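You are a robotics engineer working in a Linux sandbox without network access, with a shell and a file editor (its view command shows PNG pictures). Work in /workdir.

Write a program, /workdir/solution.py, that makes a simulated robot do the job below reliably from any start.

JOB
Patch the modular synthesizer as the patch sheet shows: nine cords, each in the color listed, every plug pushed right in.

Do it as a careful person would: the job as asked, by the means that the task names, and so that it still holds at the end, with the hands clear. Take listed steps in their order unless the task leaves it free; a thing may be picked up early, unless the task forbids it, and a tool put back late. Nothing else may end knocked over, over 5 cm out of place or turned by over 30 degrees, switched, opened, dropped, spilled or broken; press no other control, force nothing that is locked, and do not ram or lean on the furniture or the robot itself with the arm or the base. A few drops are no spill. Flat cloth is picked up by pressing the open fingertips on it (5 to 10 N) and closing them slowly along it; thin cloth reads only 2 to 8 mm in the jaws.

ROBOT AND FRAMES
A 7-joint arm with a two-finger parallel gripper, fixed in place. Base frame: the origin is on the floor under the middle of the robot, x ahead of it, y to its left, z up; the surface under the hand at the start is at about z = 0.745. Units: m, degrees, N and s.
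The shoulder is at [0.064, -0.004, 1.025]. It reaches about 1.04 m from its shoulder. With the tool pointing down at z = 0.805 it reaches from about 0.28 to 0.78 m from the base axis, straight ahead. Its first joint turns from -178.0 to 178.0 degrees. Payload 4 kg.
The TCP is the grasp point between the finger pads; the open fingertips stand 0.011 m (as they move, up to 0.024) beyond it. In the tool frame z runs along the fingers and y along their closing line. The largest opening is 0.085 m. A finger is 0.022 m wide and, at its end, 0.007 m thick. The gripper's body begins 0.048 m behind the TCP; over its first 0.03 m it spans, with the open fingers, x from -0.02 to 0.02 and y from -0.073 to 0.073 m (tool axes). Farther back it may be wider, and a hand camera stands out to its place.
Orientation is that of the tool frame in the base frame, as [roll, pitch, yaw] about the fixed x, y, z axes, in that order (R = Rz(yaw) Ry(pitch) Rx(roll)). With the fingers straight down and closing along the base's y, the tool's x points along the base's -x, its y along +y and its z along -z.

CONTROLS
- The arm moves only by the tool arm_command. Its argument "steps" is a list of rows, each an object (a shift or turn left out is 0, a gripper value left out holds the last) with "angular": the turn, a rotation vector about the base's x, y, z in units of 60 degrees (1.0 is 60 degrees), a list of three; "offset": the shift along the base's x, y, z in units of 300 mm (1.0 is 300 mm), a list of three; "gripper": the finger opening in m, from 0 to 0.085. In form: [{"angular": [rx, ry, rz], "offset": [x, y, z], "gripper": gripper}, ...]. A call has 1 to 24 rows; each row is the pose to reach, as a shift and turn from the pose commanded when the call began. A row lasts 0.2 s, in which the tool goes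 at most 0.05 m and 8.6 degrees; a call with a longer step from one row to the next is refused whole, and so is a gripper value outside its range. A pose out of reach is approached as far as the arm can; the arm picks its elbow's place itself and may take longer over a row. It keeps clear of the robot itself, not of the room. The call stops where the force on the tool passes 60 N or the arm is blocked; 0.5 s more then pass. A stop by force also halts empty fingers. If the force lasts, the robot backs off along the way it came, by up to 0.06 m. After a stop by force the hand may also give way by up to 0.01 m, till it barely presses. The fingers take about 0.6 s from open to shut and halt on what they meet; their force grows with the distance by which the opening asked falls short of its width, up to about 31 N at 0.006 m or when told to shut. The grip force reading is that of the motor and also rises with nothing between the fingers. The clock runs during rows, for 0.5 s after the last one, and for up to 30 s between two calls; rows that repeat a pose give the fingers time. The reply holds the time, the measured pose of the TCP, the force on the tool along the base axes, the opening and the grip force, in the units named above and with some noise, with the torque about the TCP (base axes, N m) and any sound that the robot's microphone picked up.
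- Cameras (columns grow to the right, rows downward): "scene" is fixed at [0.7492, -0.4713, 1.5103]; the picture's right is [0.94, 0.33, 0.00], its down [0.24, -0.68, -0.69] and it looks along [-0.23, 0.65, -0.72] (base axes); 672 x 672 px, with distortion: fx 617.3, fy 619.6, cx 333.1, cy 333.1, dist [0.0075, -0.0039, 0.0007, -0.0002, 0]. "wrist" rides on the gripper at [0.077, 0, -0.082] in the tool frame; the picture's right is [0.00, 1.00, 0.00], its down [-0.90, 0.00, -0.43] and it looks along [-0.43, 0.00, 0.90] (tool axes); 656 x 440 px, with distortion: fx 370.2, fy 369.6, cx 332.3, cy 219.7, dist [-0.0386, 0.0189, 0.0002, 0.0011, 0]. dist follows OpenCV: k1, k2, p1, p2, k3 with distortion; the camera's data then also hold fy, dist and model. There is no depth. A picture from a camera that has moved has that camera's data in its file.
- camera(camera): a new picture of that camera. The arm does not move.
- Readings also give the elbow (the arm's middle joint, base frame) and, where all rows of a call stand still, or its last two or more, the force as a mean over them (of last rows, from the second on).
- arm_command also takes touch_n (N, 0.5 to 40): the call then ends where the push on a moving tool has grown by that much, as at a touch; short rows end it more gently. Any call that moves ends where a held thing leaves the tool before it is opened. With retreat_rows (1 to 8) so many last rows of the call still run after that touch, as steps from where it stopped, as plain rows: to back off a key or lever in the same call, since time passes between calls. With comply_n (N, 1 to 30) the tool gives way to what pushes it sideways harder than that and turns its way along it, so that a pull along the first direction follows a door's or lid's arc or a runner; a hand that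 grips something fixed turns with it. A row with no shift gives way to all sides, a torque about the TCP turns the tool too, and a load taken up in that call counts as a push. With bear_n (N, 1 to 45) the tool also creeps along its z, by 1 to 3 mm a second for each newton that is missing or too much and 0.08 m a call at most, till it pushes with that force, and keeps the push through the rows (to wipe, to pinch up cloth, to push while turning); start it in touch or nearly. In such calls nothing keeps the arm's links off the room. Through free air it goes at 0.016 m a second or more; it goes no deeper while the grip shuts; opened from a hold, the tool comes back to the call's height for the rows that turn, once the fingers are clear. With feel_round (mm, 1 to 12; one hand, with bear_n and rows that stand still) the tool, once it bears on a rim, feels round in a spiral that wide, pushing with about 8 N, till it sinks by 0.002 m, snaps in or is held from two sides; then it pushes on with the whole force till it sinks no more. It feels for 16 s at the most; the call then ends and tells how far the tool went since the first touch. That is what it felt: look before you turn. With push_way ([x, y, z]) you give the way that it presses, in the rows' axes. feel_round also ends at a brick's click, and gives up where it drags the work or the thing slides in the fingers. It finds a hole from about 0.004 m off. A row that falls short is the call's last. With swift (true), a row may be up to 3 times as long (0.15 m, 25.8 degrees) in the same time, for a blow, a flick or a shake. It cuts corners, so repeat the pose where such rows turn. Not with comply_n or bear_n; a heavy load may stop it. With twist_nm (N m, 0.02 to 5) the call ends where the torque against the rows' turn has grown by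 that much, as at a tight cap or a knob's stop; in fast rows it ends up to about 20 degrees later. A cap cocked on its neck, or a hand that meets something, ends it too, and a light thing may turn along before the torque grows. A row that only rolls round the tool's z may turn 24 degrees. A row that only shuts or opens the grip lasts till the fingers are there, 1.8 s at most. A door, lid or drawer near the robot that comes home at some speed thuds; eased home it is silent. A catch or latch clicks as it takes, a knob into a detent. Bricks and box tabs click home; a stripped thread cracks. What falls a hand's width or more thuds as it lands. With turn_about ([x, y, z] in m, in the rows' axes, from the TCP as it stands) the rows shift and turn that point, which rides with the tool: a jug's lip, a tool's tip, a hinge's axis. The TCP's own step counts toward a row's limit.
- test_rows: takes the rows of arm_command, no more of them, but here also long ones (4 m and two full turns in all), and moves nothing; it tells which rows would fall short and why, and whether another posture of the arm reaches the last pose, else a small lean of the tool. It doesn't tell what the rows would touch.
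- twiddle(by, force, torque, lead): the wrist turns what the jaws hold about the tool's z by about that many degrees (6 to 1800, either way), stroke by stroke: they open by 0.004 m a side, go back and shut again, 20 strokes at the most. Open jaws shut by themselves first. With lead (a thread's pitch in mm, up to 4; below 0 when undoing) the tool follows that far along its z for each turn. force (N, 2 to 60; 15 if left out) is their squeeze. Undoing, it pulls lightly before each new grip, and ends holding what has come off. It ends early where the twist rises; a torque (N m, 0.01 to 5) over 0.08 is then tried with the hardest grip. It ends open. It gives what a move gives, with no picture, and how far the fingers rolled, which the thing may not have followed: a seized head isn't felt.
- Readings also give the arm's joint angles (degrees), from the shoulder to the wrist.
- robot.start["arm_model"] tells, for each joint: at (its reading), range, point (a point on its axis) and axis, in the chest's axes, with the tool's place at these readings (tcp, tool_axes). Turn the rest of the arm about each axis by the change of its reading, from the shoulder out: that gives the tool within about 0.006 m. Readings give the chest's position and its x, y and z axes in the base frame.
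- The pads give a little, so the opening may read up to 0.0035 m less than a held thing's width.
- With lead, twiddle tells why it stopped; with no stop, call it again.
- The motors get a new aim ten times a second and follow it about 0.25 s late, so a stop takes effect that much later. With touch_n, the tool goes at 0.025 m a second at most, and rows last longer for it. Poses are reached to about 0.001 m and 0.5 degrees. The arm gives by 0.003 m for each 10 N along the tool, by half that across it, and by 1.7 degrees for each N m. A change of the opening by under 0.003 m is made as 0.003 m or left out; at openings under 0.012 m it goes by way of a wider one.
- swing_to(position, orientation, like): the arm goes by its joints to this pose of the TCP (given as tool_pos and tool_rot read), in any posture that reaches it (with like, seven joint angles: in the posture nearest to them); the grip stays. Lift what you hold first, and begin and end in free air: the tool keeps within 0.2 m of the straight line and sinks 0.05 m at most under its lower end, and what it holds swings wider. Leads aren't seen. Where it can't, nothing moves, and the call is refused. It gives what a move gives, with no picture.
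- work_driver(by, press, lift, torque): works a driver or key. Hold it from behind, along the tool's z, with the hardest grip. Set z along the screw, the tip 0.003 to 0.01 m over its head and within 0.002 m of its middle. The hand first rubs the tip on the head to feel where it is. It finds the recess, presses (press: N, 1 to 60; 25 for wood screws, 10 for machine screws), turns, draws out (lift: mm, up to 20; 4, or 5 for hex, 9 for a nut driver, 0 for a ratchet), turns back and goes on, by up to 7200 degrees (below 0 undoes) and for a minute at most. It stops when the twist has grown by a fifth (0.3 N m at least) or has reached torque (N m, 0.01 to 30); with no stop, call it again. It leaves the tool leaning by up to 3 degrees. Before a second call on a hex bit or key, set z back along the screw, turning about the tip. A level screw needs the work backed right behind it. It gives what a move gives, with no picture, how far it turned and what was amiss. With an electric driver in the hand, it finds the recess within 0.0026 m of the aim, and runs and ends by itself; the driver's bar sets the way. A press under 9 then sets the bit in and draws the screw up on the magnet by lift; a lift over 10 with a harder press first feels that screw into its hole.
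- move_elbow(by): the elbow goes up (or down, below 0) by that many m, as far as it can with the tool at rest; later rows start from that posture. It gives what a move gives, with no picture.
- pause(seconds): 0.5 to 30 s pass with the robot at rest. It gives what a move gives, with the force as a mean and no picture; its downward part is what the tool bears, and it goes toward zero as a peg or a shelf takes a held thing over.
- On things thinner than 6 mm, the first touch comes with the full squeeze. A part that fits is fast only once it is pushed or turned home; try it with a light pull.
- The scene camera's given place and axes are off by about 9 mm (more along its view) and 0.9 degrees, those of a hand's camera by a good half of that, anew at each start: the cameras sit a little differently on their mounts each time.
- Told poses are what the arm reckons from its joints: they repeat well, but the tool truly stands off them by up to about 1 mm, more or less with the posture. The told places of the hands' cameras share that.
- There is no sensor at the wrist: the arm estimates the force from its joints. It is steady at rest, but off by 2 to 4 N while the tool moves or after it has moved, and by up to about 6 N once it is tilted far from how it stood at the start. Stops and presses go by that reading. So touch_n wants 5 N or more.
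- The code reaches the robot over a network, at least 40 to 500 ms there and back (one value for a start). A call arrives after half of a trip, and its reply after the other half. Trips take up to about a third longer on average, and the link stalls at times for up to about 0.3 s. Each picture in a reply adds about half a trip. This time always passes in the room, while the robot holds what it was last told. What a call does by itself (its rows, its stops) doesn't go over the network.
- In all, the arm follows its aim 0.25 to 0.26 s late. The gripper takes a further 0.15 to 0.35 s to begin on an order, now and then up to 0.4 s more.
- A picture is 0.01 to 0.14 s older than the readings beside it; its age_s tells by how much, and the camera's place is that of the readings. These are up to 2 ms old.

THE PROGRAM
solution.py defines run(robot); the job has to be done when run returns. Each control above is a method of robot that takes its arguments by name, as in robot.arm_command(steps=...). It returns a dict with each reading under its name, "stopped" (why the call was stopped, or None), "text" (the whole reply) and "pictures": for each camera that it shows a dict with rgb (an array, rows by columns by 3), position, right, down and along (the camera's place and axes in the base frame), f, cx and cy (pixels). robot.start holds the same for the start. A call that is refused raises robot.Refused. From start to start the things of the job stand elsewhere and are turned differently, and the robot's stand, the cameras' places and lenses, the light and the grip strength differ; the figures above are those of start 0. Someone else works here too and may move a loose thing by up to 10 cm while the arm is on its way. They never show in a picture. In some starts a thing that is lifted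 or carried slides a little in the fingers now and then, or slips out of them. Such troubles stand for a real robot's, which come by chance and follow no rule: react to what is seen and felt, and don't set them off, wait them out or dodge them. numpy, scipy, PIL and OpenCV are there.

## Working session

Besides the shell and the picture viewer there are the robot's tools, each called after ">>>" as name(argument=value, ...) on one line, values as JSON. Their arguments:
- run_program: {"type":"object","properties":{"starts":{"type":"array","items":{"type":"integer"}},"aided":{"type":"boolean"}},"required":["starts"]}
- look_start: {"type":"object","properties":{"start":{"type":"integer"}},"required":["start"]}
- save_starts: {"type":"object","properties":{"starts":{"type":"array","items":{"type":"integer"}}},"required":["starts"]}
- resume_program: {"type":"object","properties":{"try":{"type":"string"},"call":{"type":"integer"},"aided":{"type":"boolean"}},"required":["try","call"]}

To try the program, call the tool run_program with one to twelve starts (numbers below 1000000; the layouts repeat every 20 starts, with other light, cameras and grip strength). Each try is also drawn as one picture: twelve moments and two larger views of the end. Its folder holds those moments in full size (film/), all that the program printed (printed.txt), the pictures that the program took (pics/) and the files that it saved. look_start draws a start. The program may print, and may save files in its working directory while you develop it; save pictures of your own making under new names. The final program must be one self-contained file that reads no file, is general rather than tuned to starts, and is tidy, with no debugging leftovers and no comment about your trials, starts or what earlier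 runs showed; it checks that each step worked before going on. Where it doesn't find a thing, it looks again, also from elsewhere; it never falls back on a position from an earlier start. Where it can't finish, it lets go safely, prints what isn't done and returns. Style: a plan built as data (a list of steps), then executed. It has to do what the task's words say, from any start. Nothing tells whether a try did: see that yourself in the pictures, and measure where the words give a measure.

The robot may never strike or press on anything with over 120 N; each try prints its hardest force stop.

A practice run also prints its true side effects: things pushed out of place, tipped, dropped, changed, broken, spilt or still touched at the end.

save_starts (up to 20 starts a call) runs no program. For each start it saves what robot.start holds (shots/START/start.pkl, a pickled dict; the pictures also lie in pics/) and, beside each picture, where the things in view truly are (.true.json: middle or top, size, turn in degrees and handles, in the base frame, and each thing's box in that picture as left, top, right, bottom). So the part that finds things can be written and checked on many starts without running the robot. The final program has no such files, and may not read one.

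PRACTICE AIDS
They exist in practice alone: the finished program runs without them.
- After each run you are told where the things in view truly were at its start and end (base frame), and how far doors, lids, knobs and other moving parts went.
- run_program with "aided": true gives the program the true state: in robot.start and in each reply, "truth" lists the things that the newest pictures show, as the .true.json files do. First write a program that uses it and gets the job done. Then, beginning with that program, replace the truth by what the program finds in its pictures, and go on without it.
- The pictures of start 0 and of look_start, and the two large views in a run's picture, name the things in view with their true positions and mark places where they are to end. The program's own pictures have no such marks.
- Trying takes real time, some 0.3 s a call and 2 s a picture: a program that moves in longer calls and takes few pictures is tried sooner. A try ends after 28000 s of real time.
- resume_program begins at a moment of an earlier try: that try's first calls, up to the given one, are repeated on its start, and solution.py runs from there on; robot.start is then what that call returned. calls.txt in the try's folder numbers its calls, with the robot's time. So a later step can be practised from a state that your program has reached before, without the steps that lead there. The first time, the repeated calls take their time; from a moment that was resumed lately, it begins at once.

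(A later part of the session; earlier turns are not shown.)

```bash
cd /workdir; ls; wc -l src/*.py; cat src/a_head.py src/b_view.py
```

```text
dev
pics
runs
shots
solution.py
src
src_014
src_015
src_016
src_017
src_018
start0
v
   254 src/a_head.py
   284 src/b_view.py
   170 src/c_plugs.py
   225 src/d_arm.py
   234 src/e_room.py
   200 src/f_pilot.py
   767 src/g_skills.py
  2134 total
"""Patch the modular synthesizer as its patch sheet shows.

A plug is taken from the table with the hand leaning over its cord, turned upright and pushed into its jack.
Places on the synthesizer are given in the panel frame: x along the panel to the right, y to its back, z up,
with the origin on the panel in the middle of the upper row of jacks. Poses are 4 x 4 matrices.
"""
import itertools
from dataclasses import dataclass
import os, pickle, time  #DBG

import cv2
import numpy as np
from scipy.spatial.transform import Rotation

cv2.setNumThreads(1)

# ---------------------------------------------------------------- the job

PATCH_SHEET = [
    ("yellow", "CLOCK: BEAT", "STEPS: CLOCK"),
    ("yellow", "CLOCK: BAR", "WOBBLE: RESET"),
    ("yellow", "STEPS: GATE", "SHAPE: GATE"),
    ("blue", "STEPS: PITCH", "TONE: PITCH"),
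    ("blue", "WOBBLE: SINE", "FILTER: SWEEP"),
    ("blue", "SHAPE: OUT", "LEVEL: GAIN"),
    ("red", "TONE: RAMP", "FILTER: IN"),
    ("red", "FILTER: OUT", "LEVEL: IN"),
    ("red", "LEVEL: OUT", "MAIN: IN"),
]
COLOURS = ("yellow", "blue", "red")
# Lines of the sheet, and whether their second jack comes first. A plug in the lower row bars the way to the jacks behind it.
WORK_ORDER = [(0, False), (6, False), (4, False), (2, False), (7, True), (1, False), (5, False), (3, False), (8, False)]

# Module, its upper jacks from left to right, its lower jack. Light and dark modules alternate.
MODULES = [
    ("CLOCK", ["BEAT"], "BAR"),
    ("STEPS", ["CLOCK", "GATE"], "PITCH"),
    ("WOBBLE", ["RESET", "SINE"], "SQUARE"),
    ("TONE", ["PITCH", "RAMP"], "PULSE"),
    ("SHAPE", ["GATE"], "OUT"),
    ("FILTER", ["IN", "SWEEP"], "OUT"),
    ("LEVEL", ["IN", "GAIN"], "OUT"),
    ("MAIN", ["IN"], "PHONES"),
]
MODULE_WIDTH = 0.054
MODULE_X = (np.arange(len(MODULES)) - 3.5) * MODULE_WIDTH
PANEL_FRONT, PANEL_BACK = -0.0623, 0.0663
LOWER_ROW, KNOB_ROW = -0.0381, 0.0275
RING_RADIUS = 0.0065
CASE_HEIGHT = 0.0508
CASE_LOW, CASE_HIGH = np.array([-0.236, -0.070, -0.06]), np.array([0.236, 0.074, 0.0])
TABLE_Z = 0.745


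def list_jacks():
    jacks = {}
    for x, (module, upper, lower) in zip(MODULE_X, MODULES):
        for k, name in enumerate(upper):
            shift = (k - (len(upper) - 1) / 2) * MODULE_WIDTH / 2
            jacks[f"{module}: {name}"] = np.array([x + shift, 0.0, 0.0])
        jacks[f"{module}: {lower}"] = np.array([x, LOWER_ROW, 0.0])
    return jacks


JACKS = list_jacks()

# A plug: the pin stands out of the barrel's front face, the strain relief follows behind the barrel.
PIN, BARREL, RELIEF = 0.0143, 0.024, 0.010
BARREL_RADIUS, CORD_RADIUS, CORD_LENGTH = 0.0045, 0.002, 0.285

# The hand, in the tool frame, with the fingers nearly shut.
FINGER_END, FINGER_HALF_WIDTH = 0.0244, 0.011
PINCH = np.array([0.0, 0.0, 0.02])

X, Y, UP = np.eye(3)


class Trouble(Exception):
    """A step did not work."""


def log(*a):  #DBG
    with open("log.txt", "a") as f:  #DBG
        print(*[np.round(x, 4) if isinstance(x, (np.ndarray, float)) else x for x in a], file=f)  #DBG


# ---------------------------------------------------------------- geometry

def unit(v):
    v = np.asarray(v, float)
    return v / np.maximum(np.linalg.norm(v, axis=-1, keepdims=True), 1e-12)


def norm(v):
    return np.linalg.norm(v, axis=-1)


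def rotation(vector):
    return Rotation.from_rotvec(vector).as_matrix()


def rotation_vector(matrix):
    return Rotation.from_matrix(matrix).as_rotvec()


def about(axis, degrees):
    return rotation(unit(axis) * np.radians(degrees))


def angle_between(a, b):
    return np.degrees(np.arccos(np.clip(np.sum(unit(a) * unit(b), -1), -1, 1)))


def level(v):
    return unit(v * np.array([1.0, 1.0, 0.0]))


def axes(z, x):
    """The rotation with this z axis whose x axis is nearest to the given one."""
    z = unit(z)
    x = unit(x - (x @ z) * z)
    return np.column_stack([x, np.cross(z, x), z])


def pose(place, turn=np.eye(3), point=np.zeros(3)):
    """The pose with this rotation that puts its own `point` at `place`."""
    matrix = np.eye(4)
    matrix[:3, :3] = turn
    matrix[:3, 3] = place - turn @ point
    return matrix


def apply(frame, points):
    return points @ frame[:3, :3].T + frame[:3, 3]


def inverse(frame):
    return pose(np.zeros(3), frame[:3, :3].T, frame[:3, 3])


def shifted(frame, by):
    return pose(frame[:3, 3] + by, frame[:3, :3])


def small_pose(six):
    return pose(six[:3], rotation(six[3:]))


def between(a, b, fractions):
    """Poses on the way from a to b, along which the pinch point goes straight."""
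    f = np.asarray(fractions, float)[:, None]
    turns = rotation(f * rotation_vector(b[:3, :3] @ a[:3, :3].T)) @ a[:3, :3]
    way = np.tile(np.eye(4), (len(f), 1, 1))
    way[:, :3, :3] = turns
    way[:, :3, 3] = (1 - f) * apply(a, PINCH) + f * apply(b, PINCH) - turns @ PINCH
    return way


def path_through(poses, step=0.04, turn=7.5):
    """Rows through the given poses, after the first, at most `step` m and `turn` degrees apart."""
    rows = []
    for a, b in zip(poses, poses[1:]):
        angle = norm(rotation_vector(b[:3, :3] @ a[:3, :3].T))
        length = norm(apply(b, PINCH) - apply(a, PINCH)) + angle * norm(PINCH)
        count = max(1, int(np.ceil(max(length / step, np.degrees(angle) / turn))))
        rows.extend(between(a, b, np.arange(1, count + 1) / count))
    return np.array(rows)


def turning(a, b, long_way=False):
    """Poses from a to b that turn about the vertical, the short or the long way round, and tilt evenly meanwhile."""
    x, y, z, w = Rotation.from_matrix(b[:3, :3] @ a[:3, :3].T).as_quat()
    yaw = (2 * np.arctan2(z, w) + np.pi) % (2 * np.pi) - np.pi
    tilt = rotation_vector(rotation(-yaw * UP) @ b[:3, :3] @ a[:3, :3].T)
    yaw -= np.copysign(2 * np.pi, yaw) * long_way
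    fractions = np.linspace(0, 1, 2 + int(abs(yaw) / 0.8))[1:]
    return [pose((1 - f) * apply(a, PINCH) + f * apply(b, PINCH), rotation(f * yaw * UP) @ rotation(f * tilt) @ a[:3, :3], PINCH)
            for f in fractions]


def joint_path(corners, step):
    """Postures through the given ones, at most `step` degrees apart."""
    legs = [np.linspace(a, b, 1 + int(np.ceil(np.max(np.degrees(np.abs(b - a)) / step))))[1:] for a, b in zip(corners, corners[1:])]
    return np.concatenate([corners[:1], *legs])


def block(xs, ys, zs):
    return np.array(list(itertools.product(xs, ys, zs)), float)


def robust_fit(misfit, x, step, scales):
    """Gauss-Newton steps that give little weight to errors beyond each of the scales in turn."""
    for scale in scales:
        error = misfit(x)
        slope = np.column_stack([(misfit(x + d) - misfit(x - d)) / (2 * step) for d in np.eye(len(x)) * step])
        weight = 1 / np.sqrt(1 + (error / scale) ** 2)
        x = x + np.clip(np.linalg.lstsq(slope * weight[:, None], -error * weight, rcond=None)[0], -3, 3)
    return x


# ---------------------------------------------------------------- the shape of the hand

def finger_end(gap):
    """How far the fingertips stand beyond the TCP; they swing on links."""
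    return np.sqrt(0.0575 ** 2 - (gap / 2 - 0.0055) ** 2) - 0.0331


def hand_parts(gap, spare=0.012):
    """The hand as blocks of eight corners each, in the tool frame; the fingers and their links come first."""
    y, z = gap / 2, finger_end(gap)
    knuckle = 0.063 + 0.12 * gap

    def link(half, inner, outer, heights):
        return np.array([[x, sides[k], heights[k]] for x in (-half, half) for sides in (inner, outer) for k in (0, 1)])

    finger = [
        block((-0.011, 0.011), (y, y + 0.007), (z - 0.0375, z)),
        link(0.008, (y + 0.007, y + 0.007), (y + 0.011, y + 0.0135), (z - 0.004, z - 0.018)),
        block((-0.008, 0.008), (y + 0.007, y + 0.0135), (z - 0.0375, z - 0.018)),
        link(0.0135 + spare / 2, (y + 0.004, 0.01), (y + 0.019 + spare, knuckle - 0.012 + spare), (z - 0.038, -0.056)),
    ]
    camera = block((-0.013, 0.013), (-0.013, 0.013), (-0.036, 0.0)) @ about(Y, -25.5).T + [0.077, 0, -0.082]
    body = [
        block((-0.02, 0.02), (-knuckle, knuckle), (-0.08, -0.048)),
        block((-0.027, 0.027), (-0.04, 0.04), (-0.3, -0.07)),
        block((-0.04, 0.04), (-0.027, 0.027), (-0.3, -0.07)),
        block((-0.058, -0.03), (-0.017, 0.017), (-0.12, -0.07)),
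        block((0.03, 0.075), (-0.047, 0.047), (-0.165, -0.125)),
        camera,
    ]
    return finger + [part * [1, -1, 1] for part in finger] + body


def hand_points(gap):
    """Points all over the hand, closest together on the fingers."""
    points = []
    for index, part in enumerate(hand_parts(gap)):
        corners = part.reshape(2, 2, 2, 3)
        spacing = 0.005 if index % 4 < 3 and index < 8 else 0.009 if index < 9 or index > 12 else 0.016
        edges = (corners[1, 0, 0], corners[0, 1, 1] - corners[0, 0, 1] + corners[0, 0, 0], corners[0, 0, 1])
        steps = [np.linspace(0, 1, int(np.ceil(norm(edge - corners[0, 0, 0]) / spacing)) + 1) for edge in edges]
        weights = [np.column_stack([1 - f, f]) for f in steps]
        grid = np.einsum("ai,bj,ck,ijkd->abcd", *weights, corners)
        skin = np.ones(grid.shape[:3], bool)
        skin[1:-1, 1:-1, 1:-1] = False
        points.append(grid[skin])
    return np.concatenate(points)


OPENING = 0.016
HAND = hand_points(OPENING)
FINGERTIPS = block(np.linspace(-0.011, 0.011, 9), [side * y for side in (-1, 1) for y in (0.0065, 0.009, 0.012, 0.015, 0.018)],
                   FINGER_END - np.array([0, 0.003, 0.006]))
FINGERTIPS = FINGERTIPS[(np.abs(FINGERTIPS[:, 1]) < 0.016) | (FINGERTIPS[:, 2] < FINGER_END - 0.002)]
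# ---------------------------------------------------------------- pictures

def sample(image, pixels):
    """Bilinear values of an image at pixel places of any shape."""
    flat = np.asarray(pixels, np.float32).reshape(-1, 2)
    padded = np.zeros((len(flat) // 256 * 256 + 256, 2), np.float32)
    padded[:len(flat)] = flat
    values = cv2.remap(image, padded.reshape(-1, 256, 2), None, cv2.INTER_LINEAR, borderMode=cv2.BORDER_REPLICATE)
    return values.reshape(-1)[:len(flat)].reshape(np.shape(pixels)[:-1])


def disc(radius):
    return cv2.getStructuringElement(cv2.MORPH_ELLIPSE, (2 * radius + 1, 2 * radius + 1))


class View:
    """A picture with its camera."""

    def __init__(self, picture, gap=None):
        self.rgb = picture["rgb"]
        self.focal = np.array([picture["f"], picture.get("fy", picture["f"])], float)
        self.centre = np.array([picture["cx"], picture["cy"]], float)
        self.distortion = np.array(picture.get("dist", np.zeros(5)), float)
        turn = Rotation.from_matrix(np.column_stack([picture[k] for k in ("right", "down", "along")])).as_matrix()
        self.told = self.camera = pose(np.array(picture["position"], float), turn)
        self.grey = cv2.cvtColor(self.rgb, cv2.COLOR_RGB2GRAY).astype(np.float32)
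        self.gap, self.tool = gap, None
        self.hand = np.zeros(self.grey.shape, np.float32)
        self._masks, self._fields = None, {}

    def mount_on_hand(self, told_mount, correction):
        """Place a hand camera's view by the camera's true seat, and mark what the fingers hide."""
        self.camera = self.told @ small_pose(correction)
        self.tool = self.told @ inverse(told_mount)
        self.hand = np.zeros(self.grey.shape, np.float32)
        for part in hand_parts(self.gap, spare=0)[:9]:
            hull = cv2.convexHull(self.project(apply(self.tool, part)).astype(np.float32))
            cv2.fillConvexPoly(self.hand, np.round(hull).astype(np.int32), 1.0)
        return self

    @property
    def place(self):
        return self.camera[:3, 3]

    def project(self, points, camera=None):
        camera = self.camera if camera is None else camera
        local = (points - camera[:3, 3]) @ camera[:3, :3]
        depth = np.maximum(local[..., 2], 1e-4)
        x, y = np.clip(local[..., 0] / depth, -4, 4), np.clip(local[..., 1] / depth, -4, 4)
        k1, k2, p1, p2, k3 = self.distortion
        r = np.minimum(x * x + y * y, 2.0)
        radial = 1 + r * (k1 + r * (k2 + r * k3))
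        bent = np.stack([x * radial + 2 * p1 * x * y + p2 * (r + 2 * x * x),
                         y * radial + p1 * (r + 2 * y * y) + 2 * p2 * x * y], -1)
        return bent * self.focal + self.centre

    def rays(self, pixels):
        """Directions through pixels, scaled to unit depth."""
        matrix = np.array([[self.focal[0], 0, self.centre[0]], [0, self.focal[1], self.centre[1]], [0, 0, 1]])
        flat = cv2.undistortPoints(np.asarray(pixels, float).reshape(-1, 1, 2), matrix, self.distortion)[:, 0]
        return np.column_stack([flat, np.ones(len(flat))]) @ self.camera[:3, :3].T

    def pixel_size(self, points):
        """Metres per pixel at these points."""
        return np.maximum((points - self.place) @ self.camera[:3, 2], 1e-4) / self.focal[0]

    def shows(self, pixels, margin=2):
        """Which pixel places lie in the picture and are not behind the hand."""
        height, width = self.grey.shape
        inside = np.all((pixels >= margin) & (pixels <= np.array([width, height]) - 1 - margin), -1)
        return inside & (sample(self.hand, pixels) < 0.5)

    @property
    def masks(self):
        if self._masks is None:
            self._masks = colour_masks(self.rgb)
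        return self._masks

    @property
    def cords(self):
        return self.masks["yellow"] | self.masks["blue"] | self.masks["red"]

    def field(self, colour):
        """Signed distance in pixels to the outline of a colour, positive inside; other cords may cross it."""
        if colour not in self._fields:
            mask = self.masks[colour]
            mask = mask | (cv2.morphologyEx(mask, cv2.MORPH_CLOSE, disc(7)) & cv2.dilate(self.cords & ~mask, disc(1)))
            inner = cv2.distanceTransform(mask, cv2.DIST_L2, cv2.DIST_MASK_PRECISE)
            outer = cv2.distanceTransform(1 - mask, cv2.DIST_L2, cv2.DIST_MASK_PRECISE)
            signed = np.where(mask > 0, inner - 0.5, 0.5 - np.minimum(outer, 200)).astype(np.float32)
            self._fields[colour] = cv2.GaussianBlur(signed, (0, 0), 0.6)
        return self._fields[colour]


def colour_masks(rgb):
    """Where a picture shows the yellow, blue and red of the cords."""
    hue, saturation, value = cv2.split(cv2.cvtColor(cv2.GaussianBlur(rgb.astype(np.float32), (0, 0), 0.6), cv2.COLOR_RGB2HSV))
    chroma = saturation * value
    masks = {
        "yellow": (hue > 36) & (hue < 70) & (saturation > 0.55) & (chroma > 22),
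        "blue": (hue > 205) & (hue < 240) & (saturation > 0.42) & (chroma > 22),
        "red": ((hue < 13) | (hue > 345)) & (saturation > 0.55) & (chroma > 25),
    }
    return {name: cv2.morphologyEx(mask.astype(np.uint8), cv2.MORPH_CLOSE, disc(1)) for name, mask in masks.items()}


# ---------------------------------------------------------------- finding the panel

def panel_edges():
    """Points on the printed edges of the panel, their normals from dark to light, and which are straight."""
    points, normals = [], []
    half = MODULE_WIDTH / 2 - 0.0003
    for x in MODULE_X[::2]:
        for side in (-1, 1):
            for y in np.linspace(PANEL_FRONT + 0.004, PANEL_BACK - 0.004, 25):
                points.append([x + side * half, y, 0])
                normals.append(-side * X)
        for y, normal in ((PANEL_FRONT, Y), (PANEL_BACK, -Y)):
            for shift in np.linspace(-0.016, 0.016, 9):
                points.append([x + shift, y, 0])
                normals.append(normal)
    straight = len(points)
    for jack in JACKS.values():
        light = np.floor(jack[0] / MODULE_WIDTH) % 2 == 0
        for angle in np.linspace(0, 2 * np.pi, 16, endpoint=False):
            out = np.array([np.cos(angle), np.sin(angle), 0])
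            points.append(jack * [1, 1, 0] + RING_RADIUS * out)
            normals.append(out if light else -out)
    return np.array(points), np.array(normals), np.arange(len(points)) < straight


EDGE_POINTS, EDGE_NORMALS, EDGE_STRAIGHT = panel_edges()


def panel_pose(four):
    return pose(four[:3], rotation(UP * four[3]))


def panel_numbers(panel):
    return np.append(panel[:3, 3], np.arctan2(panel[1, 0], panel[0, 0]))


def guess_panels(view, height):
    """Likely poses of the panel, from its stripes in a picture laid flat at the panel's height."""
    cell, reach, half = 0.005, 220, 46
    xs = np.arange(-reach, reach + 1) * cell
    grid = np.stack([*np.meshgrid(xs, xs), np.full((len(xs), len(xs)), height)], -1)
    pixels = view.project(grid)
    flat = cv2.GaussianBlur(np.log(sample(view.grey, pixels) + 15), (0, 0), 1)
    flat = np.tanh((flat - cv2.GaussianBlur(flat, (0, 0), 8)) / 0.25) * view.shows(pixels)
    local = grid[reach - half:reach + half + 1, reach - half:reach + half + 1]
    places = grid[half:-half, half:-half]
    found = []
    for yaw in np.radians(np.arange(-180, 180, 2.0)):
        turn = rotation(UP * yaw)
        x, y = local @ turn[:, 0], local @ turn[:, 1]
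        inside = (np.abs(x) < 4 * MODULE_WIDTH) & (y > PANEL_FRONT) & (y < PANEL_BACK)
        stripes = np.where(np.floor(x / MODULE_WIDTH) % 2 == 0, 1, -1) * inside / inside.sum()
        match = cv2.matchTemplate(flat.astype(np.float32), stripes.astype(np.float32), cv2.TM_CCORR)
        match[places @ turn[:, 1] < 0.15] = -1
        best = np.unravel_index(match.argmax(), match.shape)
        found.append((match[best], np.append(places[best], yaw)))
    guesses = []
    for score, four in sorted(found, key=lambda item: -item[0]):
        if score > 0.2 and all(norm(four[:2] - other[:2]) > 0.04 for other in guesses):
            guesses.append(four)
    return [panel_pose(four) for four in guesses[:3]]


@dataclass
class Edges:
    """Points in space that were matched to edges in a picture."""
    points: np.ndarray
    pixels: np.ndarray
    normals: np.ndarray
    sought: int

    def misfit(self, view, frame, camera):
        return np.sum((view.project(apply(frame, self.points), camera) - self.pixels) * self.normals, 1)


def match_edges(view, frame, points, tangents, normals, reach, on_hand=False):
    """Find edges that go from dark to light along their normals, within `reach` of where they are expected."""
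    offsets = np.linspace(-reach, reach, 25)
    pixels = view.project(apply(frame, points[:, None] + offsets[:, None] * normals[:, None]))
    free = (on_hand | view.shows(pixels).all(1)) & (sample(view.cords.astype(np.float32), pixels).max(1) < 0.3)
    profile = sample(view.grey, pixels) + 10
    slope = np.gradient(cv2.GaussianBlur(profile, (5, 1), 1), axis=1)
    peak = np.clip(slope.argmax(1), 2, len(offsets) - 3)
    rows = np.arange(len(points))
    before, at, after = (slope[rows, peak + k] for k in (-1, 0, 1))
    fine = np.clip(0.5 * (after - before) / np.maximum(2 * at - before - after, 1e-6), -1, 1)
    rise = profile[rows, np.minimum(peak + 5, 24)] / profile[rows, np.maximum(peak - 5, 0)]
    good = free & (rise > 1.25) & (at >= slope.max(1))
    found = pixels[rows, peak] + fine[:, None] * (pixels[rows, peak + 1] - pixels[rows, peak - 1]) / 2
    across = unit((view.project(apply(frame, points + 1e-3 * tangents)) - pixels[:, 12])[:, ::-1] * [1, -1])
    return Edges(points[good], found[good], across[good], free.sum())


def match_panel(view, panel, reach):
    use = EDGE_STRAIGHT | (reach < 0.0035)
    return match_edges(view, panel, EDGE_POINTS[use], np.cross(UP, EDGE_NORMALS[use]), EDGE_NORMALS[use], reach)


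def fit_panel(views, panel, reaches):
    """Fit the panel's pose to views; also gives the share of its visible edges that agree."""
    first = numbers = panel_numbers(panel)

    def misfit(x):
        return np.concatenate([edges.misfit(view, panel_pose(x), view.camera) for view, edges in zip(views, matches)])

    for reach in reaches:
        matches = [match_panel(view, panel_pose(numbers), reach) for view in views]
        if sum(len(edges.points) for edges in matches) < 30:
            return panel, 0.0
        numbers = robust_fit(lambda x: np.append(misfit(x), np.tile((x - first) * [2, 2, 40, 0.5], 8)),
                             numbers, 1e-5, max(0.4, reach * 300) * np.array([4, 2, 1, 1]))
    return panel_pose(numbers), np.sum(np.abs(misfit(numbers)) < 0.9) / sum(edges.sought for edges in matches)


def find_panel(view, guesses=None):
    """The best fit of the panel to one view, and its share of agreeing edges; the stripes repeat, so neighbours are tried."""
    guesses = guess_panels(view, TABLE_Z + CASE_HEIGHT) if guesses is None else guesses
    fits = [fit_panel([view], shifted(guess, guess[:3, 0] * 2 * MODULE_WIDTH * k), (0.012, 0.006, 0.003))
            for guess in guesses for k in (0, -1, 1)]
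    return max(fits, key=lambda fit: fit[1], default=(None, 0.0))


# ---------------------------------------------------------------- the hand camera's seat

def finger_edges(gap):
    """Points on the outline of the fingertips as the hand camera sees it, their tangents and outward normals."""
    near, far, inner, end = 0.0087, -0.0108, gap / 2 + 0.0001, finger_end(gap)
    edges = []
    for side in (1, -1):
        edges += [([near, side * (inner + k), end], Y, unit(X + UP)) for k in np.linspace(0.0015, 0.0055, 6)]
        edges += [([near, side * (inner + 0.0071), end - k], UP, side * Y) for k in np.linspace(0.001, 0.004, 3)]
        edges += [([k, side * inner, end], X, -side * Y) for k in np.linspace(-0.009, 0.007, 6)]
        edges += [([far, side * inner, end - k], UP, -side * Y) for k in np.linspace(0.002, 0.012, 4)]
    return [np.array(column, float) for column in zip(*edges)]


def search_seat(views, told_mount, correction):
    """The shift of the hand camera with which the fingers best cover their place in the pictures."""
    shifts = block(np.linspace(-0.016, 0.016, 27), np.linspace(-0.016, 0.016, 27), correction[2] + np.linspace(-0.008, 0.008, 9))
    seat = told_mount @ small_pose(np.append(np.zeros(3), correction[3:]))
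    scores = 0.0
    for view in views:
        points, _, normals = finger_edges(view.gap)
        light = np.log(cv2.GaussianBlur(view.grey, (0, 0), 1.5) + 10)
        places = points - (shifts @ told_mount[:3, :3].T)[:, None]
        outside, inside = (sample(light, view.project(places + k * normals, seat)) for k in (0.001, -0.001))
        scores = scores + np.clip(outside - inside, -0.3, 0.5).sum(1)
    return shifts[scores.argmax()]


def calibrate(views, panel, told_mount):
    """The panel's pose and the hand camera's correction, from the panel's print and the fingers' outline."""
    first = numbers = np.append(panel_numbers(panel), np.zeros(6))
    first[2] = TABLE_Z + CASE_HEIGHT

    def misfit(x):
        correction = small_pose(x[4:])
        parts = [0.5 * edges.misfit(view, panel_pose(x), view.told @ correction) for view, edges in zip(views, printed)]
        parts += [edges.misfit(view, np.eye(4), told_mount @ correction) for view, edges in zip(views, fingers)]
        return np.concatenate(parts + [np.tile((x - first) * ([1, 1, 100, 0.2] + [5] * 3 + [4] * 3), 8)])

    for panel_reach, finger_reach in ((0.012, 0), (0.006, 0), (0.003, 0), (0.003, 0.002), (0.0015, 0.001)):
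        for view in views:
            view.mount_on_hand(told_mount, numbers[4:])
        printed, fingers = [match_panel(view, panel_pose(numbers), panel_reach) for view in views], []
        if finger_reach > 0.001:
            numbers = np.concatenate([numbers[:4], search_seat(views[:3], told_mount, numbers[4:]), numbers[7:]])
        if finger_reach:
            fingers = [match_edges(view.mount_on_hand(told_mount, numbers[4:]), view.tool, *finger_edges(view.gap), finger_reach, True)
                       for view in views]
        numbers = robust_fit(misfit, numbers, 1e-5, max(0.4, panel_reach * 150) * np.array([16, 4, 2, 1, 1]))
    for view in views:
        view.mount_on_hand(told_mount, numbers[4:])
    agreeing = [np.mean(np.abs(edges.misfit(view, view.tool, view.camera)) < 1) * len(edges.points) / max(edges.sought, 1)
                for view, edges in zip(views, fingers) if len(edges.points)]
    return panel_pose(numbers), numbers[4:], np.median(agreeing or [0])
```

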